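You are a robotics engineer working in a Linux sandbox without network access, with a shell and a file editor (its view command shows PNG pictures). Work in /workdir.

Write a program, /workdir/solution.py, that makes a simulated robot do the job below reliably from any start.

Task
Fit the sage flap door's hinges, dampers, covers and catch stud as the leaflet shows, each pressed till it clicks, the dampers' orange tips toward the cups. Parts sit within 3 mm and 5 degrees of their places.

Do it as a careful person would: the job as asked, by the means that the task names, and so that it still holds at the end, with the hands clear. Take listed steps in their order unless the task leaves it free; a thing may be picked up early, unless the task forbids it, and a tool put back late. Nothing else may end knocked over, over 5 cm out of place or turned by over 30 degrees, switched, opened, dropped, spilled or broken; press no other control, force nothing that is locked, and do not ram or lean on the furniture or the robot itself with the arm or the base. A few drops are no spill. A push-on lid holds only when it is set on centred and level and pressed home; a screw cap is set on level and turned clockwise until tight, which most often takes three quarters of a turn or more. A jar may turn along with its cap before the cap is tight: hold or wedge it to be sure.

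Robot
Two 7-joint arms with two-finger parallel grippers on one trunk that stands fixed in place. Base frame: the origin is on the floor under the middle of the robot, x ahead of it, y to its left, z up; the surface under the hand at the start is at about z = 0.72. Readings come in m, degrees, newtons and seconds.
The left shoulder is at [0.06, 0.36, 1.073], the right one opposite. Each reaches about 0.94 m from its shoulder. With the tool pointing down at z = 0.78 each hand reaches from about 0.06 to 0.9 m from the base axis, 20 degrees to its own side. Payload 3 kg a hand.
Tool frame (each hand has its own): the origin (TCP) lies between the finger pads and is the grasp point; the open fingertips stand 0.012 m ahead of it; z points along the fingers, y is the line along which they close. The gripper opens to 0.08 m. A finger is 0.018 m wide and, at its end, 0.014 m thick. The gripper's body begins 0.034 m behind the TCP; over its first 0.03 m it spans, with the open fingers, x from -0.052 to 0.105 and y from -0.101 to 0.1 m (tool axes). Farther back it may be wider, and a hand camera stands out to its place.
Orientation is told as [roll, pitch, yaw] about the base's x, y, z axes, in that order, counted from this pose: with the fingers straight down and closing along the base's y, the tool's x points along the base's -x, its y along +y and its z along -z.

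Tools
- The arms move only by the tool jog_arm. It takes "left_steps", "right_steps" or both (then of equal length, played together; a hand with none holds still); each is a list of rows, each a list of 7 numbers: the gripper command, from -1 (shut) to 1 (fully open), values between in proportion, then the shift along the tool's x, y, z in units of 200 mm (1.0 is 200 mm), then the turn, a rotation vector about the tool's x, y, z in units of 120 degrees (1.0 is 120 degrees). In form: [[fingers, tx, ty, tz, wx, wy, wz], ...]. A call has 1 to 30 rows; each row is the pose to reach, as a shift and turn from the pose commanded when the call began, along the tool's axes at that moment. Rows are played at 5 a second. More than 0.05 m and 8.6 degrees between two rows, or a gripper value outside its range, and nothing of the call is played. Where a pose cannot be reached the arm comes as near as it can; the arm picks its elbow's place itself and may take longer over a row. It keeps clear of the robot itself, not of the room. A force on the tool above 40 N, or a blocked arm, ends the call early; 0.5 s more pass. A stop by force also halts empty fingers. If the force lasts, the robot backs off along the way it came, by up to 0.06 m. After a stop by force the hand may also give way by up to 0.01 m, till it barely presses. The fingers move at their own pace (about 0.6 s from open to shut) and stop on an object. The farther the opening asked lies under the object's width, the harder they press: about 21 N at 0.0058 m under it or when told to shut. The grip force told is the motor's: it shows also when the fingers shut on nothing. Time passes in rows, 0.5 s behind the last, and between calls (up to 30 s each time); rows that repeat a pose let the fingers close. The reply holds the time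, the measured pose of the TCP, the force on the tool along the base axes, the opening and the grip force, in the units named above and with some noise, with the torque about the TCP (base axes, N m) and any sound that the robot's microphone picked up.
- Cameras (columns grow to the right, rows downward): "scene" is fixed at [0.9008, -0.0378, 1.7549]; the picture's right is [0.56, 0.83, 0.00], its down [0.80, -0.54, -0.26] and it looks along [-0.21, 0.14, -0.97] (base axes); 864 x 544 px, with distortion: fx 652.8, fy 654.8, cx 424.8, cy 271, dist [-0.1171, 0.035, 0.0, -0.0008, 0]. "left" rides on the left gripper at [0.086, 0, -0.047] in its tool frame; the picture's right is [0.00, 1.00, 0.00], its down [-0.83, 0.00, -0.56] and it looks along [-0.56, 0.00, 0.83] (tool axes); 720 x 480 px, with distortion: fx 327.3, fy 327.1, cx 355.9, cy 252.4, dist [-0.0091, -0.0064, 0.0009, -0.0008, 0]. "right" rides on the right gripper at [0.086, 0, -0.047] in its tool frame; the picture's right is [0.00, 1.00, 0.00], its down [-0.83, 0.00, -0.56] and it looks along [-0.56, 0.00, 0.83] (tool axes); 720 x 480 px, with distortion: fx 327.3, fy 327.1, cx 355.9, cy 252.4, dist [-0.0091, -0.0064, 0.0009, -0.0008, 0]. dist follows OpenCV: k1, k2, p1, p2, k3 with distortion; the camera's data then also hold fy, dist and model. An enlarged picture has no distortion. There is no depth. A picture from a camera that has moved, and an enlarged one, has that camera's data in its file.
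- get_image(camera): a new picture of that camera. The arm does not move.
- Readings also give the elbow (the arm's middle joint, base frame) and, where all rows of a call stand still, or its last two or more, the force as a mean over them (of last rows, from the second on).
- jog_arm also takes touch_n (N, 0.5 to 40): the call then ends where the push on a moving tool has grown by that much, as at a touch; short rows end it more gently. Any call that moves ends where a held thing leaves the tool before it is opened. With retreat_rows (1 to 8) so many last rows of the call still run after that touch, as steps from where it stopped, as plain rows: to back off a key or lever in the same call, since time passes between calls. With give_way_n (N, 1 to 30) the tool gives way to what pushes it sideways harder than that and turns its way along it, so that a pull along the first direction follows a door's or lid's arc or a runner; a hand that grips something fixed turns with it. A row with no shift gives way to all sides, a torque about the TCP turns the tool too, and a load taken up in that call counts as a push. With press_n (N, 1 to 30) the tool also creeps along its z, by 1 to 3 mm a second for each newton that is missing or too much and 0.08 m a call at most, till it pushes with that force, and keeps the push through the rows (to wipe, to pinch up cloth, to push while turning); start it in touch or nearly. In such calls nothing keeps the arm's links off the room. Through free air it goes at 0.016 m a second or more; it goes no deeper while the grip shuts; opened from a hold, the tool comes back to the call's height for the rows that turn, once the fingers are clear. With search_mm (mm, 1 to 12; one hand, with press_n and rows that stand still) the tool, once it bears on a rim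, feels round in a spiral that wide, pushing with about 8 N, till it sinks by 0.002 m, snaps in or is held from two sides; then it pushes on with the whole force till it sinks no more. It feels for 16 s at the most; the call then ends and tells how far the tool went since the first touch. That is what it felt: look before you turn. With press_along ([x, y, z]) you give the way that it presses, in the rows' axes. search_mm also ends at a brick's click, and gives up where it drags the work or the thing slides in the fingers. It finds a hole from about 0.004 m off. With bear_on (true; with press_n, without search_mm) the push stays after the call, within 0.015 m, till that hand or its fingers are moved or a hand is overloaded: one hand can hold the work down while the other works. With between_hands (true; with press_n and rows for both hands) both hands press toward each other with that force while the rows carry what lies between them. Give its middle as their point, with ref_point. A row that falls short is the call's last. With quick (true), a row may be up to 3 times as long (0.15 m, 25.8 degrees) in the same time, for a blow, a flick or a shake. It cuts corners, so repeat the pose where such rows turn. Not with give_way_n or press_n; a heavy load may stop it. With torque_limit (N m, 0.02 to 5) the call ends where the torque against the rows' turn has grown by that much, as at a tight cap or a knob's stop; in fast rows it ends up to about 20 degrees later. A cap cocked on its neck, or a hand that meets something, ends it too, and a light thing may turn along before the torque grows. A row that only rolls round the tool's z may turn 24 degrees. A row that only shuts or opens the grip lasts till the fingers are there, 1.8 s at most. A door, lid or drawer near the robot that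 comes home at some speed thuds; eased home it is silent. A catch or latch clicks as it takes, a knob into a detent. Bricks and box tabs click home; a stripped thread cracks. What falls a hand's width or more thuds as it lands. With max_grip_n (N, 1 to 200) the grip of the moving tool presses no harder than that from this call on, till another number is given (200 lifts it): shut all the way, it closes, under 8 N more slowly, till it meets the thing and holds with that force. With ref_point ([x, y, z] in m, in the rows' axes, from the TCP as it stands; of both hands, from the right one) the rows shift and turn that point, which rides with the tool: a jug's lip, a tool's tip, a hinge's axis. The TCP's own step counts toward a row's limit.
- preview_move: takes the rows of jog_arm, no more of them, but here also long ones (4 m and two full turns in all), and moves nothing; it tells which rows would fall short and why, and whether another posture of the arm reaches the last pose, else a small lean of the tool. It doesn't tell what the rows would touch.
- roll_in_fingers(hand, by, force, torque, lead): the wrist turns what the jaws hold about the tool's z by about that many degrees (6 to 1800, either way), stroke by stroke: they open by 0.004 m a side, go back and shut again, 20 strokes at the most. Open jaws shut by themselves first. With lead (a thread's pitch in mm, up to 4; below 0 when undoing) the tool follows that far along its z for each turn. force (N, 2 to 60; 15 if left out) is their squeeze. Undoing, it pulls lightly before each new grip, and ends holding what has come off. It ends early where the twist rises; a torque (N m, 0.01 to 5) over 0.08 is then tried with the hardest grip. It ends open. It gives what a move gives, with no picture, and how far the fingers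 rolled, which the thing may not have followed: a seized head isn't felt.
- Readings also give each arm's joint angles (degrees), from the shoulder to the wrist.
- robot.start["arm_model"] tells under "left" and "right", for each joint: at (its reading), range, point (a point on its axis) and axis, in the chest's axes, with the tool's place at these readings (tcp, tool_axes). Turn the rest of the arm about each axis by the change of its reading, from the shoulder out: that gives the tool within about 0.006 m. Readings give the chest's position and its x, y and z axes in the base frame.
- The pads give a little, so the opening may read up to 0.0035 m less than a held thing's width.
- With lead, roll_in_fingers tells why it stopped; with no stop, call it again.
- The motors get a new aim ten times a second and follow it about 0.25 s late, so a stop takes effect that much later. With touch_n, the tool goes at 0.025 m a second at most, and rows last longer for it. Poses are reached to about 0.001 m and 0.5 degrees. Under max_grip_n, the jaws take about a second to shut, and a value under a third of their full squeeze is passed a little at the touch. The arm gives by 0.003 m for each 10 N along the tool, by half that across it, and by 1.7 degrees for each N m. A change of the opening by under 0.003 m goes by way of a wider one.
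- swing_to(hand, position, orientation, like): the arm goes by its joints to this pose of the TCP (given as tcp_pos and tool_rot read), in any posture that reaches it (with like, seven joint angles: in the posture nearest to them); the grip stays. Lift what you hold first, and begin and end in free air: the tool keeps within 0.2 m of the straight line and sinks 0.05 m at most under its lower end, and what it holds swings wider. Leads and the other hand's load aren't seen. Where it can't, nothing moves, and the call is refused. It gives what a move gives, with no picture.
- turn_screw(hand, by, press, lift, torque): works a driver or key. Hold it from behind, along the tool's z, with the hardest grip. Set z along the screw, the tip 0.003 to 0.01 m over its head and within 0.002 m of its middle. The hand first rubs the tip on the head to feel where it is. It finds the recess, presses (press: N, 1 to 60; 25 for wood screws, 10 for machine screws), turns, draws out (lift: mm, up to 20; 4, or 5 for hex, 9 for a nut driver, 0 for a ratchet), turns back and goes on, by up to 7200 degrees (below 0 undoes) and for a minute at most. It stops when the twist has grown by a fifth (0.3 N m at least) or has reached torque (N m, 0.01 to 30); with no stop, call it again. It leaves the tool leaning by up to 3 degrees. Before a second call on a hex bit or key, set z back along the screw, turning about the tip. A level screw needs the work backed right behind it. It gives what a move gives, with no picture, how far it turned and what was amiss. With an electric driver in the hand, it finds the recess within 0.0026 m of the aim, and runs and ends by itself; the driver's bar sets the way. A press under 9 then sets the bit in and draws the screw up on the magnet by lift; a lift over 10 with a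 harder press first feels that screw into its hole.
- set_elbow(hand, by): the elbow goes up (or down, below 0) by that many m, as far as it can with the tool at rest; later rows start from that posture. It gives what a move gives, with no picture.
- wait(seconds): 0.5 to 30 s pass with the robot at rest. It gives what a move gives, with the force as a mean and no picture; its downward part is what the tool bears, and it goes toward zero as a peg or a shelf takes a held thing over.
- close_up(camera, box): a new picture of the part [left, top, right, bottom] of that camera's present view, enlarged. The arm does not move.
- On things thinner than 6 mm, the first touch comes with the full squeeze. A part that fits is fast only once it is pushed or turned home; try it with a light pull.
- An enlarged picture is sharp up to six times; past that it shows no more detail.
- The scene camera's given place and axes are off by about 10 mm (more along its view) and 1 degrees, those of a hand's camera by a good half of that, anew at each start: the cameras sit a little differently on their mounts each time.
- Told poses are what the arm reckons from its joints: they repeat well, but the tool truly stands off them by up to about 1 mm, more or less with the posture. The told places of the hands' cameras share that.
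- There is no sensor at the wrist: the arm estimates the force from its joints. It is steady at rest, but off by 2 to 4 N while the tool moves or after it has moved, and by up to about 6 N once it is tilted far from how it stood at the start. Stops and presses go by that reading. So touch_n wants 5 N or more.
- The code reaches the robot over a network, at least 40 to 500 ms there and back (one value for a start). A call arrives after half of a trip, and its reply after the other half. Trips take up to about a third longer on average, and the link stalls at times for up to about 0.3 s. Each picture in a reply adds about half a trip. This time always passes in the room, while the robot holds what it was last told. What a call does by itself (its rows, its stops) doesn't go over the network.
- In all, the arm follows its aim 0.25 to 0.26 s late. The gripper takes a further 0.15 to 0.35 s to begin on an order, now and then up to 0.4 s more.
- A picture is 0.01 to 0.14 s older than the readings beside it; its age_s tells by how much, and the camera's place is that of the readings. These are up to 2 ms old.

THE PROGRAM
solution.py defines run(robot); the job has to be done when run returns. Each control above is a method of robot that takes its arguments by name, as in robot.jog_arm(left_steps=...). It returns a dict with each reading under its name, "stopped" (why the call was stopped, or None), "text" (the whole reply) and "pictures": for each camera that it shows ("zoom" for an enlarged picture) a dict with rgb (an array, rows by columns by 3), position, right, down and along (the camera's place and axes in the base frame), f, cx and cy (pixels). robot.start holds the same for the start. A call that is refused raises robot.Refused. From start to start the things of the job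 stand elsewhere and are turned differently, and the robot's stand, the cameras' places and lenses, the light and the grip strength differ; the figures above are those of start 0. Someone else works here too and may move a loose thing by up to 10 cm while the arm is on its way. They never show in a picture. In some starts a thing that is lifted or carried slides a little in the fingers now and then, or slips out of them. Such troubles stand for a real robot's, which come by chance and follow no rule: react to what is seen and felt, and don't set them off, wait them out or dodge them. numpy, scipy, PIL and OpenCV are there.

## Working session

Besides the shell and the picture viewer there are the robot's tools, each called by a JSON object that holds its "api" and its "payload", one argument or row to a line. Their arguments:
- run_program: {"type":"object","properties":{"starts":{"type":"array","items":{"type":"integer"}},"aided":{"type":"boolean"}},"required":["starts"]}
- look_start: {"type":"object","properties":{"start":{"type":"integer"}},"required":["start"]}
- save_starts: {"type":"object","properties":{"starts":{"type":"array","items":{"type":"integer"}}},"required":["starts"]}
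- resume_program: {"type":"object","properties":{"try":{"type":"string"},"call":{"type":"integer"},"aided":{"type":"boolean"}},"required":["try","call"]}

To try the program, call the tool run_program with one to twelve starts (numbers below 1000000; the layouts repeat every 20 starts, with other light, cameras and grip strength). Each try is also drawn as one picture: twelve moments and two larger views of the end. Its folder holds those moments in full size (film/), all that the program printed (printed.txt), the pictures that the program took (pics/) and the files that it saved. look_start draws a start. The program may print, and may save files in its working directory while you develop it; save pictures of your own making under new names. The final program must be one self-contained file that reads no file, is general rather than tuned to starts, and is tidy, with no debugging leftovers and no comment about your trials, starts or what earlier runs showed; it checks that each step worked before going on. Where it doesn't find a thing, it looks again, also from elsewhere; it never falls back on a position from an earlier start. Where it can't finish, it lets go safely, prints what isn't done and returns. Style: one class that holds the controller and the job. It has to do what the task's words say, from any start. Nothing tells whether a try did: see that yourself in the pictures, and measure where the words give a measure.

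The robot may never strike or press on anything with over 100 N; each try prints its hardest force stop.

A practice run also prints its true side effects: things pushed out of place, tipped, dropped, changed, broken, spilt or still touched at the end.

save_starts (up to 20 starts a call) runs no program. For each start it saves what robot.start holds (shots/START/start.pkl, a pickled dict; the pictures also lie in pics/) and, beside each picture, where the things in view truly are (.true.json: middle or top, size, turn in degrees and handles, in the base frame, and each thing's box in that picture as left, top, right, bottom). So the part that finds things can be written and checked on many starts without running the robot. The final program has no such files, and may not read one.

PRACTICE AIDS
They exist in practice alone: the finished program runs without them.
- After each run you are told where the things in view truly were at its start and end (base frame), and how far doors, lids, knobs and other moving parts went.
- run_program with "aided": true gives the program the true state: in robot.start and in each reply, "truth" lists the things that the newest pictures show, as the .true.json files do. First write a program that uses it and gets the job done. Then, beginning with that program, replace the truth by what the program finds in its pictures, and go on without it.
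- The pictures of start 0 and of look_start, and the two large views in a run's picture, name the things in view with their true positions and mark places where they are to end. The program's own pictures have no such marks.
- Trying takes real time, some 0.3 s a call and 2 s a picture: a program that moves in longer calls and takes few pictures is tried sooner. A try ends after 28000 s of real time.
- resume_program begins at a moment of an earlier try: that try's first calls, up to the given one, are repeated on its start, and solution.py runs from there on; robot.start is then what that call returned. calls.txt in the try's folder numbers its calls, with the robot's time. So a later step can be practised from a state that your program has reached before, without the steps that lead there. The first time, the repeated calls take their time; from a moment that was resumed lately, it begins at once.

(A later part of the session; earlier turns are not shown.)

{"api": "run_program", "payload": {
  "starts": [46,48,60,62,65,76]
}}

```text
start 46: the program ran to its end; ended at 501 s after 270 calls; force stops 0; side effects: none; picture: runs/016_start46/film.png
truly, at the start (base frame, m): sage flap door middle [0.667, -0.066, 0.731], turned 146.0 degrees; press-in hinge middle [0.438, 0.2, 0.738], turned -122.0 degrees; soft-close damper middle [0.425, -0.079, 0.731], turned 93.0 degrees; arm cover middle [0.424, 0.02, 0.727], turned 174.0 degrees; press-in hinge middle [0.512, 0.29, 0.733], turned 70.0 degrees; soft-close damper middle [0.52, -0.182, 0.731], turned 25.0 degrees; arm cover middle [0.578, -0.23, 0.727], turned -29.0 degrees; catch stud middle [0.266, 0.037, 0.73], turned -80.0 degrees; flap door leaflet middle [0.877, 0.205, 0.794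], turned -35.0 degrees; surge cartridge middle [0.94, -0.255, 0.732], turned -45.0 degrees
truly, at the end (base frame, m): sage flap door middle [0.667, -0.066, 0.731], turned 146.0 degrees; press-in hinge middle [0.517, -0.084, 0.749], turned 146.0 degrees; soft-close damper middle [0.524, -0.073, 0.768], turned 146.0 degrees; arm cover middle [0.693, -0.235, 0.762], turned 146.0 degrees; press-in hinge middle [0.707, -0.213, 0.749], turned 146.0 degrees; soft-close damper middle [0.715, -0.201, 0.768], turned 146.0 degrees; arm cover middle [0.502, -0.106, 0.762], turned -34.0 degrees; catch stud middle [0.702, -0.015, 0.741], turned -142.0 degrees
Setback: the cover has shifted too far in the fingers.
All parts are fitted.
sim 501s real 445s cpu 80s

start 48: the program ran to its end; ended at 414 s after 226 calls; force stops 0; side effects: none; picture: runs/016_start48/film.png
truly, at the start (base frame, m): sage flap door middle [0.646, 0.141, 0.731], turned -48.0 degrees; press-in hinge middle [0.393, 0.259, 0.746], turned -45.0 degrees; soft-close damper middle [0.455, 0.131, 0.731], turned 109.0 degrees; arm cover middle [0.391, 0.119, 0.727], turned -128.0 degrees; press-in hinge middle [0.485, 0.351, 0.746], turned -45.0 degrees; soft-close damper middle [0.29, 0.181, 0.731], turned -171.0 degrees; arm cover middle [0.497, 0.072, 0.727], turned -6.0 degrees; catch stud middle [0.576, 0.424, 0.73], turned -126.0 degrees
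truly, at the end (base frame, m): sage flap door middle [0.645, 0.141, 0.731], turned -48.0 degrees; press-in hinge middle [0.642, 0.293, 0.749], turned -48.0 degrees; soft-close damper middle [0.786, 0.112, 0.768], turned -48.0 degrees; arm cover middle [0.816, 0.139, 0.762], turned 132.0 degrees; press-in hinge middle [0.796, 0.121, 0.749], turned -48.0 degrees; soft-close damper middle [0.632, 0.283, 0.768], turned -48.0 degrees; arm cover middle [0.662, 0.31, 0.762], turned -48.0 degrees; catch stud middle [0.599, 0.099, 0.741], turned -114.0 degrees
Setback: the damper slipped out of the fingers.
All parts are fitted.
sim 414s real 366s cpu 74s

start 60: the program ran to its end; ended at 704 s after 315 calls; force stops 0; side effects: none; picture: runs/016_start60/film.png
truly, at the start (base frame, m): sage flap door middle [0.725, 0.0, 0.731], turned -41.0 degrees; press-in hinge middle [0.464, 0.117, 0.746], turned -45.0 degrees; soft-close damper middle [0.555, -0.079, 0.731], turned -133.0 degrees; arm cover middle [0.451, -0.039, 0.727], turned -19.0 degrees; press-in hinge middle [0.556, 0.209, 0.746], turned -45.0 degrees; soft-close damper middle [0.584, -0.149, 0.731], turned -127.0 degrees; arm cover middle [0.76, -0.252, 0.727], turned -15.0 degrees; catch stud middle [0.347, 0.055, 0.73], turned -108.0 degrees
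truly, at the end (base frame, m): sage flap door middle [0.69, -0.03, 0.731], turned -67.0 degrees; press-in hinge middle [0.737, 0.115, 0.749], turned -67.0 degrees; soft-close damper middle [0.724, 0.11, 0.768], turned -68.0 degrees; arm cover middle [0.761, 0.125, 0.762], turned -67.0 degrees; press-in hinge middle [0.826, -0.097, 0.749], turned -67.0 degrees; soft-close damper middle [0.813, -0.102, 0.768], turned -67.0 degrees; arm cover middle [0.85, -0.087, 0.762], turned -67.0 degrees; catch stud middle [0.633, -0.054, 0.741], turned -116.0 degrees
Setback: the damper has shifted too far in the fingers.
Setback: the damper has shifted too far in the fingers.
All parts are fitted.
sim 704s real 583s cpu 117s

start 62: the program ran to its end; ended at 527 s after 249 calls; force stops 0; side effects: none; picture: runs/016_start62/film.png
truly, at the start (base frame, m): sage flap door middle [0.702, -0.058, 0.731], turned -43.0 degrees; press-in hinge middle [0.383, -0.032, 0.733], turned 50.0 degrees; soft-close damper middle [0.678, -0.306, 0.731], turned 38.0 degrees; arm cover middle [0.553, -0.161, 0.727], turned -14.0 degrees; press-in hinge middle [0.52, 0.174, 0.746], turned -45.0 degrees; soft-close damper middle [0.753, -0.294, 0.731], turned -149.0 degrees; arm cover middle [0.48, -0.019, 0.729], turned 137.0 degrees; catch stud middle [0.54, -0.075, 0.73], turned -161.0 degrees; flap door leaflet middle [0.823, 0.238, 0.794], turned -41.0 degrees
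truly, at the end (base frame, m): sage flap door middle [0.673, -0.057, 0.731], turned -66.0 degrees; press-in hinge middle [0.81, -0.122, 0.749], turned -66.0 degrees; soft-close damper middle [0.704, 0.083, 0.768], turned -66.0 degrees; arm cover middle [0.834, -0.111, 0.762], turned -66.0 degrees; press-in hinge middle [0.717, 0.089, 0.749], turned -66.0 degrees; soft-close damper middle [0.798, -0.127, 0.768], turned -66.0 degrees; arm cover middle [0.741, 0.099, 0.762], turned 115.0 degrees; catch stud middle [0.616, -0.082, 0.741], turned -168.0 degrees
Setback: the hinge isn't where it was seen.
All parts are fitted.
sim 527s real 486s cpu 113s

start 65: the program ran to its end; ended at 2161 s after 937 calls; force stops 0; side effects: none; picture: runs/016_start65/film.png
truly, at the start (base frame, m): sage flap door middle [0.775, -0.061, 0.731], turned -53.0 degrees; press-in hinge middle [0.545, -0.078, 0.733], turned 48.0 degrees; soft-close damper middle [0.355, 0.059, 0.731], turned 71.0 degrees; arm cover middle [0.431, -0.006, 0.727], turned -149.0 degrees; press-in hinge middle [0.607, 0.162, 0.735], turned 5.0 degrees; soft-close damper middle [0.507, 0.003, 0.731], turned 150.0 degrees; arm cover middle [0.587, -0.181, 0.727], turned 44.0 degrees; catch stud middle [0.426, 0.237, 0.73], turned 158.0 degrees; flap door leaflet middle [0.938, 0.216, 0.794], turned -53.0 degrees
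truly, at the end (base frame, m): sage flap door middle [0.705, -0.084, 0.731], turned -76.0 degrees; press-in hinge middle [0.83, -0.171, 0.749], turned -75.0 degrees; soft-close damper middle [0.355, 0.059, 0.731], turned 71.0 degrees; arm cover middle [0.611, 0.047, 0.748], turned -76.0 degrees; press-in hinge middle [0.773, 0.052, 0.749], turned -76.0 degrees; soft-close damper middle [0.76, 0.048, 0.768], turned -76.0 degrees; arm cover middle [0.709, -0.037, 0.748], turned 59.0 degrees; catch stud middle [0.625, -0.012, 0.751], turned -37.0 degrees
Setback: the damper isn't where it was seen.
Setback: the damper has shifted too far in the fingers.
Setback: the damper can't be taken.
Setback: the damper can't be taken.
Setback: the damper can't be taken.
Setback: the damper can't be taken.
Setback: the damper can't be taken.
Setback: the damper can't be taken.
Setback: the damper can't be taken.
Setback: a move fell short.
Setback: the damper can't be taken.
Setback: a move fell short.
Setback: the damper can't be taken.
Setback: the damper can't be taken.
Not done: damper 2, cover 1, cover 2, stud.
sim 2161s real 1573s cpu 407s

start 76: the program ran to its end; ended at 604 s after 304 calls; force stops 0; side effects: none; picture: runs/016_start76/film.png
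truly, at the start (base frame, m): sage flap door middle [0.696, -0.05, 0.731], turned -51.0 degrees; press-in hinge middle [0.325, 0.059, 0.733], turned -17.0 degrees; soft-close damper middle [0.566, -0.138, 0.731], turned -159.0 degrees; arm cover middle [0.463, -0.036, 0.727], turned 161.0 degrees; press-in hinge middle [0.52, 0.174, 0.746], turned -45.0 degrees; soft-close damper middle [0.473, -0.097, 0.731], turned -32.0 degrees; arm cover middle [0.778, -0.295, 0.727], turned 115.0 degrees; catch stud middle [0.603, -0.225, 0.73], turned -57.0 degrees
truly, at the end (base frame, m): sage flap door middle [0.675, -0.058, 0.731], turned -65.0 degrees; press-in hinge middle [0.813, -0.12, 0.749], turned -65.0 degrees; soft-close damper middle [0.8, -0.126, 0.768], turned -65.0 degrees; arm cover middle [0.741, 0.099, 0.762], turned -65.0 degrees; press-in hinge middle [0.717, 0.088, 0.749], turned -66.0 degrees; soft-close damper middle [0.704, 0.083, 0.768], turned -65.0 degrees; arm cover middle [0.837, -0.109, 0.762], turned 115.0 degrees; catch stud middle [0.618, -0.083, 0.741], turned -58.0 degrees
Setback: the cover has shifted too far in the fingers.
Setback: the cover has shifted too far in the fingers.
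All parts are fitted.
sim 604s real 518s cpu 102s
```

```bash
cd /workdir && ls runs | tail -12 && wc -l src/*.py && cat w/lg.sh && cat src/e_plan.py
```

```text
014_start42
014_start45
014_start47
014_start51
014_start56
015_start42
016_start46
016_start48
016_start60
016_start62
016_start65
016_start76
  506 src/a_geom.py
  119 src/b_kit.py
  295 src/c_find.py
  142 src/d_arm.py
  295 src/e_plan.py
  510 src/f_job.py
 1867 total
#!/bin/bash
# lg.sh dir from_time to_time
awk -v a=$2 -v b=$3 '{ if ($1+0>0 || $1=="0.0") t=$1+0; if (t>=a && t<=b) print }' /workdir/runs/$1/log.txt | grep -v "sight_load\|sight_door\|let_go\|line_up ->\| take [a-z]*\[\|^ *[0-9.]* line_up\|press_home \[" | sed 's/stopped in row.*hand): the force on the tool changed.*/TOUCH/; s/  */ /g' | cut -c1-${4:-190}


# ---------------------------------------------------------------- planning
# A world holds the poses of door, rack and leaflet, the rims of the bench and of the clutter on
# it, the loose parts, the sites that are done, the door's planned slide, the sightings that a close
# look refuted and the tool poses at which something failed.

CELL, MAP_CORNER, MAP_SIZE = 1.5 * MM, np.array([0.0, -0.9]), (900, 1200)


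def fixtures(world):
    return [(shape, at) for shape, at in ((RACK, world.rack), (LEAFLET, world.leaflet))
            if at is not None]


def door_with(door, sites):
    return [(DOOR, door)] + [(SHAPES[site.kind], door @ site.seat) for site in sites]


def loose_things(parts, but=None):
    return [(SHAPES[part.kind], part.at) for part in parts if part is not but]


def open_sites(world, kind=None):
    return [site for site in SITES if kind in (None, site.kind)
            and not any(site is done for done in world.done)]


def on_door(world, part):
    x, y, z = apply(inverse(world.door), corners(SHAPES[part.kind], part.at).mean(0))
    return abs(x) < 0.18 and abs(y) < 0.09 and z > 0


def relief_of(world, things):
    """Maps of the height of the fixtures and these things, with wide and narrow margins."""
    heights = np.full(MAP_SIZE, BENCH_Z, np.float32)
    for rim in world.clutter:
        cv2.fillConvexPoly(heights, np.int32((rim - MAP_CORNER) / CELL)[:, ::-1].copy(), BENCH_Z + 0.09)
    for shape, at in fixtures(world) + things:
        for piece, (normals, offsets) in zip(shape.corners, shape.solids):
            points, normals = apply(at, piece), normals @ at[:3, :3].T
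            cells = np.clip(np.int32(np.rint((points[:, :2] - MAP_CORNER) / CELL)), 0,
                            np.subtract(MAP_SIZE, 1))
            low, high = cells.min(0), cells.max(0) + 1
            mask = cv2.fillConvexPoly(np.zeros(high - low, np.uint8),
                                      cv2.convexHull((cells - low)[:, ::-1].copy()), 1)
            rows, columns = np.nonzero(mask) + low[:, None]
            places = np.c_[rows, columns] * CELL + MAP_CORNER
            top = np.full(len(places), points[:, 2].max())
            for normal, offset in zip(normals, offsets + normals @ at[:3, 3]):
                if normal[2] > 0.5:
                    top = np.minimum(top, (offset - places @ normal[:2]) / normal[2])
            heights[rows, columns] = np.maximum(heights[rows, columns], top)
    wide, narrow = (cv2.dilate(heights, cv2.getStructuringElement(cv2.MORPH_ELLIPSE, (size, size)))
                    for size in (9, 3))
    return SimpleNamespace(wide=wide, narrow=narrow, failures=world.failures)


def present_relief(world, but=None):
    return relief_of(world, door_with(world.door, world.done) + loose_things(world.loose, but))


def headroom(heights, points):
    """How far each set of points could sink before one of them touches."""
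    cells = np.int32((points[..., :2] - MAP_CORNER) / CELL + 0.5)
    under = heights.take(cells[..., 0] * MAP_SIZE[1] + cells[..., 1], mode="clip")
    return (points[..., 2] - under).min(-1)


def hold_costs(relief, holds, at):
    """For each hand and each hold on a thing at that pose, the cost of coming down to it:
    infinite where it is out of reach or something is hit."""
    tools = at @ np.array([hold.tool for hold in holds])
    lean = np.degrees(np.arccos(np.clip(-tools[:, 2, 2], -1, 1)))
    costs = np.array([strain(hand, tools) for hand in HANDS]) + np.maximum(lean - 20, 0) / 10
    costs[:, lean > 43] = np.inf
    viable = np.flatnonzero(costs.min(0) < np.inf)
    if len(viable):
        points = apply(at, np.array([holds[index].points for index in viable]))
        wide, narrow = (headroom(heights, points) > MM for heights in (relief.wide, relief.narrow))
        costs[:, viable] += np.where(narrow, 1.2 * ~wide, np.inf)
    for hand, tool in relief.failures:
        close = np.linalg.norm(tools[:, :2, 3] - tool[:2, 3], axis=1) < 0.02
        alike = (tools[:, :3, :3] * tool[:3, :3]).sum((1, 2))
        costs[HANDS.index(hand)] += close * ((alike > 2.5) + 2 * (alike > 2.985))
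    return costs


def taking_costs(relief, kind, at):
    """For each hand and each grasp, the cost of taking a part; it is high under an overhang."""
    rim = rim_points(corners(SHAPES[kind], at))
    roofed = headroom(relief.wide, np.c_[rim, np.full(len(rim), DOOR_Z + 0.015)]) < 0
    return hold_costs(relief, GRASPS[kind], at) + 5 * roofed + [g.cost for g in GRASPS[kind]]


def taking_now(world, part):
    return taking_costs(present_relief(world, part), part.kind, part.at)


def only(costs, kind, test):
    """The costs of those grasps alone that pass the test."""
    return np.where([test(grasp) for grasp in GRASPS[kind]], costs, np.inf)


def best_move(relief, kind, taking, at, targets):
    """The cheapest way to bring a part to one of the targets, given the costs of taking it."""
    usable = np.flatnonzero(taking.min(0) < np.inf)
    if not len(usable):
        return SimpleNamespace(cost=np.inf)
    grasps = [GRASPS[kind][index] for index in usable]
    costs = np.array([taking[:, usable] + hold_costs(relief, grasps, target)
                      + gap(at, target)[1] / 500 for target in targets])
    target, hand, grasp = np.unravel_index(costs.argmin(), costs.shape)
    return SimpleNamespace(cost=costs.min(), hand=HANDS[hand], grasp=grasps[grasp],
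                           target=targets[target], index=(hand, usable[grasp]))


def fitting_move(relief, kind, taking, at, seat):
    return best_move(relief, kind, only(taking, kind, lambda grasp: grasp.fits), at,
                     [seat @ pose(yaw=turn) for turn in SAME[kind]])


def lifting_move(world, part, taking):
    """The cheapest way to take a part that lies on its back."""
    from_below = only(taking, part.kind, lambda grasp: grasp.tool[2, 2] > 0.99)
    return best_move(present_relief(world, part), part.kind, from_below, part.at, [part.at])


def taking_over(kind, giver, held):
    """The costs of taking a part from above, crosswise to the fingers of the hand that holds it."""
    costs = np.array([[np.inf if hand == giver else grasp.cost for grasp in GRASPS[kind]]
                      for hand in HANDS])
    return only(costs, kind, lambda grasp: grasp.tool[2, 2] < -0.99
                and abs(grasp.tool[:3, 1] @ held.tool[:3, 1]) < 0.1)


def next_rest(part):
    """How to set a part down next: upright where the wrist can turn it that far, else tipped so
    that it falls upright, or else onto its back, from which the other hand can take it over."""
    shape, tilt = SHAPES[part.kind], tilt_of(part.at)
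    if tilt < (35 if part.kind == "stud" else 60) or tilt > 150:
        return resting(shape, *RESTS[part.kind][0], 0)
    turn = min(55, 180 - tilt) if part.kind == "stud" or tilt > 110 else -55
    axis = unit(np.cross(UP, part.at[:3, 2]))
    tipped = twist(np.r_[0, 0, 0, axis * np.radians(turn)]) @ part.at
    roll, pitch, _ = Rotation.from_matrix(tipped[:3, :3]).as_euler("xyz", degrees=True)
    return resting(shape, roll, pitch, MM)


def spare_spots(world, part, lying, keep_clear):
    """Costs and poses, in the door's frame, of the free spots on the door, the cheapest first."""
    shape, back = SHAPES[part.kind], inverse(world.door)
    things = ([(other, back @ at) for other, at in loose_things(world.loose, part)]
              + door_with(np.eye(4), SITES)[1:])
    taken = KDTree(np.vstack([rim_points(corners(*thing)) for thing in things]))
    top = corners(shape, lying)[:, 2].max() + 4 * MM
    hands = KDTree([point[:2] for point in keep_clear if point[2] < top] + [(1, 1)])
    upright = tilt_of(lying) < 25
    limits = np.array([0.172, 0.082]) - (0 if upright else 0.015)
    spots = []
    for yaw in range(0, 1 if part.kind == "stud" and upright else 360, 45):
        rim = rim_points(corners(shape, turned(lying, yaw)))
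        for shift in itertools.product(np.linspace(-0.15, 0.15, 21), np.linspace(-0.06, 0.06, 9)):
            points = rim + shift
            if (np.abs(points) < limits).all() and hands.query(points)[0].min() > 0.015:
                spot, room = shifted(turned(lying, yaw), [*shift, 0]), taken.query(points)[0].min()
                if room > 0.022:
                    spots.append((4 * gap(world.door @ spot, part.at)[0] + 40 * max(0, 0.04 - room)
                                  + upright * min(yaw, 360 - yaw) / 400, spot))
    return sorted(spots, key=lambda entry: entry[0])


def spare_move(world, part, taking):
    """The cheapest move of a part to a free spot on the door, from which it can be fitted later."""
    slide, kind, lying = world.slide, part.kind, next_rest(part)
    door = slide.goal if slide else world.door
    keep_clear = np.vstack([hold.points for hold in slide.holds.values()]) if slide else ()
    relief, later = present_relief(world, part), relief_of(world, door_with(door, world.done))
    best, tried = SimpleNamespace(cost=np.inf), 0
    for cost, spot in spare_spots(world, part, lying, keep_clear):
        move = best_move(relief, kind, taking, part.at, [world.door @ spot])
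        move.cost += cost
        if move.cost < best.cost and tilt_of(lying) < 25:
            again = taking_costs(later, kind, door @ spot)
            then = [fitting_move(later, kind, again, door @ spot, door @ site.seat).cost
                    for site in open_sites(world, kind)]
            move.cost += min(then) / 2 + np.minimum(then, 10).mean() / 2
        best = min(best, move, key=lambda entry: entry.cost)
        tried += best.cost < np.inf
        if tried > 150:
            break
    return best


def site_reach(doors, site):
    """The tool's poses for fitting a site and each hand's costs for them, for poses of the door."""
    grasps = [grasp for grasp in GRASPS[site.kind] if grasp.fits and grasp.cost <= 0.5]
    tools = [doors @ (site.seat @ grasp.tool) for grasp in grasps]
    return tools, np.array([[grasp.cost + strain(hand, tool) for grasp, tool in zip(grasps, tools)]
                            for hand in HANDS])


def site_strain(doors, sites):
    """The cost of reaching the hardest of the sites, for each pose of the door."""
    return np.max([site_reach(doors, site)[1].min((0, 1)) for site in sites], axis=0)


def door_room(doors, points):
    """How far the nearest of the points lies outside the door's rim, for each pose of the door."""
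    room = np.inf
    for some in np.array_split(points, len(points) // 20 + 1):
        local = (some - doors[..., None, :2, 3]) @ doors[..., :2, :2]
        room = np.minimum(room, (np.abs(local) - (0.18, 0.09)).max(-1).min(-1))
    return room


def rim_points(rim):
    rim = cv2.convexHull(np.float32(rim[:, :2]))[:, 0]
    return np.vstack([np.linspace(a, b, int(np.linalg.norm(b - a) / 0.01) + 2)
                      for a, b in zip(rim, np.roll(rim, -1, 0))])


def door_way(start, goal):
    farthest = np.linalg.norm(corners(DOOR, goal) - corners(DOOR, start), axis=1).max()
    return np.array([between(start, goal, share) for share in np.linspace(0, 1, int(farthest / 0.012) + 3)])


def door_holds(relief, way):
    """The cheapest pair of holds, one for each hand, that can slide the door along the way."""
    holds = PINCHES + FORKS
    costs = np.max([hold_costs(relief, holds, door) for door in way[[0, len(way) // 2, -1]]], axis=0)
    pairs = []
    for (i, left), (k, right) in itertools.product(enumerate(holds), repeat=2):
        cost = costs[0, i] + costs[1, k] + left.cost + right.cost
        apart = way[0, :3, :3] @ (left.tool - right.tool)[:3, 3]
        if cost < np.inf and left.closed != right.closed and apart[1] > 0 and np.linalg.norm(apart) > 0.28:
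            pairs.append((cost, dict(left=left, right=right)))
    return min(pairs, key=lambda pair: pair[0])[1] if pairs else None


def door_move(world):
    """The cheapest slide of the door that brings all open sites within reach, or None."""
    steps = np.arange(-0.16, 0.161, 0.008)
    doors = np.repeat([turned(world.door, turn) for turn in range(-28, 29, 4)], len(steps) ** 2, 0)
    doors[:, :2, 3] += np.tile(list(itertools.product(steps, steps)), (len(doors) // len(steps) ** 2, 1))
    fixed = np.vstack([rim_points(rim) for rim in
                       [corners(*thing) for thing in fixtures(world)] + world.clutter])
    margin = min(0.008, door_room(world.door, fixed) - MM)
    doors = doors[door_room(doors, fixed) > 0.008]
    costs = site_strain(pose((0.006, 0, 0)) @ doors, open_sites(world))
    doors, costs = doors[costs < 1.7], costs[costs < 1.7]
    rim = corners(DOOR, np.eye(4))[4:8]
    costs += 10 * np.linalg.norm(np.einsum("nij,kj->nki", (doors - world.door)[:, :3], np.c_[rim, [1] * 4]),
                                 axis=2).mean(1)
    for part in world.loose:
        if not on_door(world, part):
            close = door_room(doors, corners(SHAPES[part.kind], part.at)[:, :2]) < 0.025
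            costs += close * (0.4 if part.kind in ("damper", "cover") else 0.8)
    relief = relief_of(world, door_with(world.door, world.done)[1:])
    for index in np.argsort(costs)[:600]:
        goal = doors[index]
        borne = [cv2.pointPolygonTest(world.bench, tuple(point[:2]), True)
                 for point in apply(goal, [(0, 0, 0), STUD_HOLE * MM, *np.multiply(CUPS, MM)])]
        way = door_way(world.door, goal)
        if borne[0] > 0.07 and min(borne) > 0.025 and door_room(way, fixed).min() > margin:
            holds = door_holds(relief, way)
            if holds:
                return SimpleNamespace(goal=goal, way=way, holds=holds)
    return None


def in_the_way(world, part):
    """Whether a loose part hinders the door's slide, or would be hard to take when its turn comes."""
    slide, at = world.slide, part.at
    door = slide.goal if slide else world.door
    if slide:
        alone = relief_of(world, loose_things([part])).wide
        alone[alone == relief_of(world, []).wide] = 0
        riding = on_door(world, part)
        if any(headroom(alone, apply(pose_, hold.points)) < MM
               for hold in slide.holds.values() for pose_ in slide.way[:1 if riding else None]):
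            return True
        if riding:
            at = door @ inverse(world.door) @ at
        else:
            room = door_room(slide.way, rim_points(corners(SHAPES[part.kind], at)))
            if room.min() < min(0.008, room[0] - MM):
                return True
    last = max(index for index, site in enumerate(SITES) if site.kind == part.kind)
    bare, later = (taking_costs(relief_of(world, door_with(door, sites)), part.kind, at).min()
                   for sites in (world.done, SITES[:last + 1]))
    seats = KDTree(np.vstack([rim_points(corners(*thing))
                              for thing in door_with(door, open_sites(world))[1:]]))
    on_seat = on_door(world, part) and seats.query(rim_points(corners(SHAPES[part.kind], at)))[0].min() < 0.012
    return on_seat or later == np.inf or later > bare + 2.5
```

```bash
cd /workdir && cat src/f_job.py | head -420
```

```text
# ---------------------------------------------------------------- the controller and the job

CAMERAS = ("scene", *HANDS)
BACK = pose(-0.06 * UP)


def require(condition, trouble):
    if not condition:
        raise RuntimeError(trouble)


class DoorFitter:
    """Drives the robot through the job. A step that goes wrong raises RuntimeError; the work then
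    goes on from a new survey of the bench."""

    def __init__(self, robot):
        self.robot, self.readings = robot, robot.start
        self.troubles = (RuntimeError, ValueError, IndexError, cv2.error, robot.Refused)
        self.lenses = robot.start["pictures"]
        self.mounts = {name: inverse(self.carrier(name)) @ camera_of(self.lenses[name])
                       for name in CAMERAS}
        self.corrections = {name: np.eye(4) for name in CAMERAS}
        self.openings = {hand: 0.08 for hand in HANDS}
        self.sounds = collections.Counter()
        self.load, self.aim = None, ("left", self.tool("left"))
        self.world = SimpleNamespace(door=None, rack=None, leaflet=None, bench=None, clutter=[],
                                     loose=[], done=[], slide=None, refuted=[], failures=[])

    # ------------------------------------------------------------ moving

    def tool(self, hand):
        return pose(self.readings[f"{hand}_tcp_pos"], *self.readings[f"{hand}_tool_rot"]) @ DOWN

    def width(self, hand):
        return self.readings[f"{hand}_width"]

    def push(self, hand):
        """The upward force on a hand."""
        return self.readings.get(f"{hand}_mean force", self.readings[f"{hand}_contact_force"])[2]

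    def play(self, ways, **options):
        """One call that leads the hands through their poses; tells whether it ran to its end."""
        steps = {}
        for hand, way in ways.items():
            changes = [untwist(inverse(self.tool(hand)) @ tool) for tool in way]
            steps[f"{hand}_steps"] = [[float(value) for value in (
                self.openings[hand] / 0.04 - 1, *change[:3] / 0.2, *np.degrees(change[3:]) / 120)]
                for change in changes]
        self.readings = self.robot.jog_arm(**steps, **options)
        heard = [line for line in self.readings["text"].splitlines() if line.startswith("heard")]
        self.sounds.update(sound for line in heard for sound in ("snap", "pop") if sound in line)
        if self.load and self.width(self.load.hand) < self.load.grasp.width - 0.005:
            kind, self.load = self.load.part.kind, None
            raise RuntimeError(f"the {kind} slipped out of the fingers")
        return not self.readings["stopped"]

    def follow(self, hand, way):
        """Leads a hand along a way through free air, and lets it settle."""
        for leg in np.array_split(way + way[-1:], len(way) // 16 + 1):
            require(self.play({hand: leg}), f"a move was stopped: {self.readings['stopped']}")
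            if not near(self.tool(hand), leg[-1], 0.008, 1.5):
                self.play({hand: straight(self.tool(hand), leg[-1], 0.02)[:16]})
            require(near(self.tool(hand), leg[-1], 0.008, 1.5), "a move fell short")

    def move(self, hand, goal, step=0.02):
        self.follow(hand, straight(self.tool(hand), goal, step))

    def rise(self, hand, by):
        self.move(hand, shifted(self.tool(hand), by * UP), 0.012)

    def feel_down(self, hand, goal, force):
        """Comes down till it touches; gives the height that is left."""
        self.play({hand: straight(self.tool(hand), goal, 0.004)[:30]}, touch_n=force)
        return self.tool(hand)[2, 3] - goal[2, 3]

    def set_fingers(self, hand, opening):
        self.openings[hand] = opening
        self.play({hand: [self.tool(hand)] * 3})

    def travel(self, hand, goal):
        """Goes to the goal over all that is known to stand on the way."""
        start, points = self.tool(hand), hand_points(self.width(hand))
        level = min(0.95, max(start[2, 3], goal[2, 3]))
        if self.world.bench is not None:
            if self.load and self.load.hand == hand:
                points = np.vstack([points, corners(self.load.shape, self.load.held)])
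            heights = present_relief(self.world).wide
            level = max([level] + [tool[2, 3] + 0.012 - headroom(heights, apply(tool, points))
                                   for tool in swing(hand, start, goal, 0.008)])
        self.aim = hand, goal
        ends = [shifted(tool, max(0, level - tool[2, 3]) * UP) for tool in (start, goal)]
        if ends[0][2, 3] > start[2, 3] + 0.003:
            self.move(hand, ends[0])
        self.follow(hand, swing(hand, self.tool(hand), ends[1], 0.04))
        if ends[1][2, 3] > goal[2, 3] + MM:
            self.move(hand, goal)

    def park(self, *hands):
        """Takes hands aside, out of each other's way and out of the scene camera's view."""
        for hand in hands:
            place = tool_pose((0.25, 0.72 * SIDE[hand], 1.05), 45 * SIDE[hand])
            if not near(self.tool(hand), place, 0.02, 5):
                self.travel(hand, place)

    def hover(self, hand, tool, height):
        """Brings one empty hand over a tool pose, with its fingers out of its camera's way."""
        self.park(OTHER[hand])
        self.openings[hand] = 0.06
        self.travel(hand, shifted(tool, height * UP))

    def stand_back(self, camera):
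        """Gives a camera a free view of the bench from high above."""
        if camera in HANDS:
            self.hover(camera, tool_pose((0.5, 0.15 * SIDE[camera], 1.2), 180, 25), 0)
        else:
            self.park(*HANDS)

    # ------------------------------------------------------------ looking

    def carrier(self, camera):
        return self.tool(camera) if camera in HANDS else np.eye(4)

    def view_of(self, camera, picture):
        cover = [(finger_shape(self.width(camera)), self.tool(camera))] if camera in HANDS else []
        return new_view(picture["rgb"], picture["f"], (picture["cx"], picture["cy"]),
                        self.carrier(camera) @ self.mounts[camera] @ self.corrections[camera], cover)

    def zoom(self, camera, box):
        reply = self.robot.close_up(camera=camera, box=[int(value) for value in box])
        return self.view_of(camera, reply["pictures"]["zoom"])

    def look(self, camera, points=None, margin=0.0):
        """An enlarged view of these points and a margin (m) round them, else the whole view."""
        whole = self.view_of(camera, self.lenses[camera])
        part = whole if points is None else crop(whole, points, margin)
        corner = np.rint(whole.centre - part.centre)
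        return self.zoom(camera, [*corner, *(corner + part.size)])

    def plans(self, camera):
        """A coarse and a fine plan view of the bench round the door, joined from enlarged views."""
        self.stand_back(camera)
        height, width = self.lenses[camera]["rgb"].shape[:2]
        tile = [width / 3, (0.72 if camera in HANDS else 1) * height / 3]
        views = [self.zoom(camera, np.multiply([i, k, i + 1, k + 1], tile * 2))
                 for i in range(3) for k in range(3)]
        middle = np.r_[self.world.door[:2, 3], BENCH_Z]
        return [plan_view(views, middle, 0.56, grain) for grain in (1.4 * MM, 0.7 * MM)]

    def calibrate_hand(self, hand, door):
        """Finds how a hand's camera sits, from views of the door; gives the door's pose."""
        out = (door[:3, 3] - SHOULDERS[hand])[:2]
        spot = [*(SHOULDERS[hand][:2] + unit(out) * min(np.linalg.norm(out), 0.68)), DOOR_Z]
        bearing, views, seen = np.degrees(np.arctan2(out[1], out[0])), [], []
        for turn, lean in ((85, 0), (0, -12), (-90, 10), (-175, 12)):
            self.hover(hand, tool_pose(spot, bearing + SIDE[hand] * turn, lean), 0.15)
            view = self.look(hand)
            mark, at = find_door_near(view, door)
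            if mark > 0.4:
                views.append(view)
                seen.append(at)
        require(len(views) >= 3, f"the {hand} hand's camera doesn't find the door")
        self.corrections[hand], door = calibrated(views, seen, door, DOOR)
        require(sum(agreement(view, DOOR, door, MM) > 0.35 for view in views) >= 3,
                f"the {hand} hand's views of the door don't agree")
        return door

    def calibrate(self):
        """Finds the door and, with its help, how each camera sits."""
        self.corrections = {name: np.eye(4) for name in CAMERAS}
        for camera in CAMERAS:
            self.stand_back(camera)
            view = self.look(camera)
            door = find_door(view, [])
            if door is not None:
                break
        require(door is not None, "the door isn't found")
        door = laid_flat(view, door)
        left = self.calibrate_hand("left", door)
        self.stand_back("scene")
        view = self.look("scene", corners(DOOR, left), 0.07)
        seen = find_door(view, [])
        right = self.calibrate_hand("right", door)
        require(near(left, right, 0.008, 2), "the door has moved")
        self.world.door = between(left, right, 0.5)
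        if seen is not None:
            self.corrections["scene"] = (inverse(view.pose) @ self.world.door @ inverse(seen)
                                         @ view.pose)

    def survey(self):
        """Finds the door and all that lies round it. What one camera doesn't show clearly is sought
        with the next."""
        world, door, found = self.world, None, []
        for camera in CAMERAS:
            coarse, fine = self.plans(camera)
            if door is None:
                door = find_door(fine, world.done)
                if door is None:
                    continue
                world.door, world.slide, world.clutter = laid_flat(fine, door), None, []
            tint = door_tint(fine, world.door)
            find_fixtures(coarse, colours(coarse, tint), world)
            parts, clutter = find_parts(fine, colours(fine, tint), world)
            found += parts
            world.loose, world.clutter = likeliest(world, found), world.clutter or clutter
            if sum(part.mark > 0.3 for part in world.loose) == len(open_sites(world)):
                break
        require(door is not None, "the door isn't found")

    def sight_door(self, view, spot):
        """Measures the door round a spot, given in its frame, in a close view."""
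        mark, at = locate(view, merged(door_with(inverse(spot), self.world.done)),
                          [self.world.door @ spot], disc(0.009, 1.5 * MM),
                          firmness((3, 3, 0.7), (0.4, 0.4, 0.7)))
        require(mark > 0.35, "the door isn't where it was")
        self.world.door = at @ inverse(spot)

    def sight_part(self, hand, part):
        """Measures a loose part under a hand; in doubt it tries every way that the part can lie."""
        world, shape = self.world, SHAPES[part.kind]
        view = self.look(hand, corners(shape, part.at), 0.02)
        view.cover += fixtures(world) + door_with(world.door, world.done)
        shifts, firm = disc(0.012, 1.5 * MM), firmness((3, 3, 2), (2, 2, 4))
        mark, at = locate(view, shape, [turned(part.at, turn) for turn in (0, -6, 6)], shifts, firm)
        if mark < 0.48 or part.kind == "stud":
            mark, at = locate(view, shape, [at] + ways_to_lie(world, part), shifts, firm)
        if mark < 0.42:
            world.refuted.append((part.kind, part.at))
            raise RuntimeError(f"the {part.kind} isn't where it was seen")
        part.at = unspun(part.kind, at)

    def sight_load(self, more=np.zeros((0, 3))):
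        """Measures how the held part sits in the fingers, in a view that shows more points too."""
        load, tool = self.load, self.tool(self.load.hand)
        view = self.look(load.hand, np.vstack([corners(load.shape, tool @ load.held), more]), 0.012)
        starts = [tool @ pose(pitch=slip) @ load.held for slip in (0, -6, 6, -12, 12, -18, 18)]
        mark, at = locate(view, load.shape, starts, disc(0.009, 1.5 * MM, *tool[:3, [0, 2]].T),
                          firmness((3, 1.2, 3), (1.5, 5, 1.5), tool))
        require(mark > 0.35, f"the {load.part.kind} isn't seen in the fingers")
        load.held = inverse(tool) @ at
        view.cover.append((load.shape, at))
        return view

    def sits_home(self, hand, site):
        """Whether the part at a site under a hand sits in its place."""
        world, shape, seat = self.world, SHAPES[site.kind], self.world.door @ site.seat
        view = self.look(hand, corners(shape, seat), 0.015)
        view.cover += door_with(world.door, [other for other in world.done if other is not site])
        mark, at = best_fit(view, shape, [seat, shifted(seat, 4 * MM * UP)],
                            firmness((2, 2, 2), (2, 2, 2)))
        return mark > 0.3 and near(seat, at, 0.003, 5)

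    # ------------------------------------------------------------ handling parts

    def approach(self, part, plan):
        """Brings a hand over a part and measures it. Gives the move that plan makes of the costs
        of taking it, or None if the closer look rules that out."""
        move = plan(taking_now(self.world, part))
        require(move.cost < np.inf, f"there is no way to move the {part.kind}")
        for _ in range(4):
            hand = move.hand
            self.hover(hand, part.at @ move.grasp.tool, 0.05)
            self.sight_part(hand, part)
            taking = taking_now(self.world, part)
            taking[move.index] -= 0.6
            move = plan(taking)
            if move.cost == np.inf:
                return None
            over = shifted(part.at @ move.grasp.tool, 0.05 * UP)
            if move.hand == hand and near(self.tool(hand), over, 0.025, 25):
                return move
        raise RuntimeError(f"no grasp of the {part.kind} holds up")

    def grip(self, part, move, at):
        """Shuts the fingers on a part that is at that pose."""
        self.set_fingers(move.hand, 0)
        require(-0.0035 < self.width(move.hand) - move.grasp.width < 0.002,
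                f"the {part.kind} isn't gripped")
        self.load = SimpleNamespace(hand=move.hand, part=part, shape=SHAPES[part.kind],
                                    grasp=move.grasp, held=inverse(self.tool(move.hand)) @ at)

    def take(self, part, move):
        hand, tool = move.hand, part.at @ move.grasp.tool
        self.openings[hand] = move.grasp.opening
        self.move(hand, shifted(tool, 0.035 * UP))
        require(self.feel_down(hand, tool, 8) < 0.003,
                f"the fingers met something at the {part.kind}")
        self.grip(part, move, part.at)
        self.world.loose = [other for other in self.world.loose if other is not part]
        self.rise(hand, 0.025)

    def let_go(self):
        load, self.load = self.load, None
        self.set_fingers(load.hand, load.grasp.opening)
        self.rise(load.hand, 0.04)

    def hand_room(self, tool):
        """How far the loaded hand could sink from that pose before it touches anything."""
        return headroom(present_relief(self.world).narrow,
                        apply(tool, hand_points(self.load.grasp.width)))

    def put_down(self, at):
        """Sets the held part down at that pose."""
        load = self.load
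        self.travel(load.hand, shifted(at @ load.grasp.tool, 0.03 * UP))
        with contextlib.suppress(RuntimeError):
            self.sight_load()
        tool = at @ inverse(load.held)
        tool = shifted(tool, max(0, -self.hand_room(tool)) * UP)
        self.move(load.hand, shifted(tool, 0.015 * UP))
        self.feel_down(load.hand, shifted(tool, -0.002 * UP), 6)
        load.part.at, load.part.set_aside = at, True
        self.world.loose.append(load.part)
        self.let_go()

    def hand_over(self):
        """Passes a part that is held from below to the other hand, which takes it from above.
        Gives that hand's move to a free spot."""
        load = self.load
        move = spare_move(self.world, load.part, taking_over(load.part.kind, load.hand, load.grasp))
        require(move.cost < np.inf, f"there is no free spot for the {load.part.kind}")
        at = meeting_pose({load.hand: load.grasp.tool, move.hand: move.grasp.tool})
        self.travel(load.hand, at @ inverse(load.held))
        with contextlib.suppress(RuntimeError):
            self.sight_load()
        at = self.tool(load.hand) @ load.held
        self.openings[move.hand] = move.grasp.opening
        self.travel(move.hand, at @ move.grasp.tool @ BACK)
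        self.move(move.hand, at @ move.grasp.tool, 0.008)
        self.grip(load.part, move, at)
        load.part.at = move.target
        self.back_off(load.hand)
        self.park(load.hand)
        return move

    def back_off(self, hand):
        """Opens a hand a little and draws it back along its fingers."""
        self.set_fingers(hand, min(0.08, self.width(hand) + 0.01))
        self.move(hand, self.tool(hand) @ BACK, 0.012)

    def set_aside(self, part):
        """Moves a part to a free spot on the door, and rights it as far as one move can."""
        def plan(taking):
            if tilt_of(part.at) > 150:
                return lifting_move(self.world, part, taking)
            return spare_move(self.world, part, taking)

        move = self.approach(part, plan)
        if move:
            self.take(part, move)
            if tilt_of(part.at) > 150:
                move = self.hand_over()
            self.put_down(move.target)
            if tilt_of(move.target) > 25:
                self.survey()

    def line_up(self, seat):
        """Brings the held part right over its seat (door's frame); gives the tool's pose for when
        it is home."""
        world, load = self.world, self.load
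        home = world.door @ seat @ inverse(load.held)
        for height in (0.035, 0.022, 0.022, 0.022):
            self.travel(load.hand, shifted(home, height * UP))
            self.sight_door(self.sight_load(apply(world.door @ seat, disc(0.032, 0.008))), seat)
            expected, home = home, world.door @ seat @ inverse(load.held)
            require(self.hand_room(home) > -1.5 * MM,
                    f"the {load.part.kind} has shifted too far in the fingers")
            if height < 0.03 and near(expected, home, 2 * MM, 4):
                break
        self.move(load.hand, shifted(home, 0.016 * UP))
        return home

    def press_home(self, home):
        """Presses the held part down till it clicks; tells whether it did. A part that is caught
        on a rim first feels round for its way in."""
        hand, clicks, rest = self.load.hand, self.sounds["snap"], self.push(self.load.hand)
        self.feel_down(hand, shifted(home, -0.002 * UP), 7)
        for force in (10, 16, 24):
            tool = self.tool(hand)
            caught = tool[2, 3] > home[2, 3] + 0.005
            if self.sounds["snap"] > clicks or caught and force > 16:
                break
            search = dict(search_mm=3) if caught and force == 16 else {}
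            self.play({hand: [tool] * 6}, press_n=force, press_along=(-tool[2, :3]).tolist(), **search)
        ease = np.clip((self.push(hand) - rest - 2) * 0.5 * MM, 0, 0.012)
        self.play({hand: [shifted(self.tool(hand), ease * UP)]})
        return self.sounds["snap"] > clicks

    def fit_part(self, part, site):
        world = self.world
        move = self.approach(part, lambda taking: fitting_move(
            present_relief(world, part), part.kind, taking, part.at, world.door @ site.seat))
        if not move:
            return
        self.take(part, move)
        seat = inverse(world.door) @ move.target
        for _ in range(3):
            if self.press_home(self.line_up(seat)):
                break
            self.rise(move.hand, 0.025)
        else:
            raise RuntimeError(f"{site.name} doesn't click")
        self.let_go()
        require(self.sits_home(move.hand, site), f"{site.name} isn't in its place")
        world.done.append(site)

    def slide_door(self):
        """Slides the door with both hands, as planned."""
        world, slide = self.world, self.world.slide
        self.park(*HANDS)
        for hand, hold in slide.holds.items():
            self.openings[hand] = 0.06
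            self.travel(hand, shifted(world.door @ hold.tool, 0.06 * UP))
            spot = pose([*hold.tool[:2, 3], 0])
            self.sight_door(self.look(hand, apply(world.door @ spot, disc(0.06, 0.02))), spot)
            tool = world.door @ hold.tool
            self.openings[hand] = hold.opening
            self.move(hand, shifted(tool, 0.025 * UP))
            require(self.feel_down(hand, tool, 8) < 0.003, "the fingers met something at the door")
```

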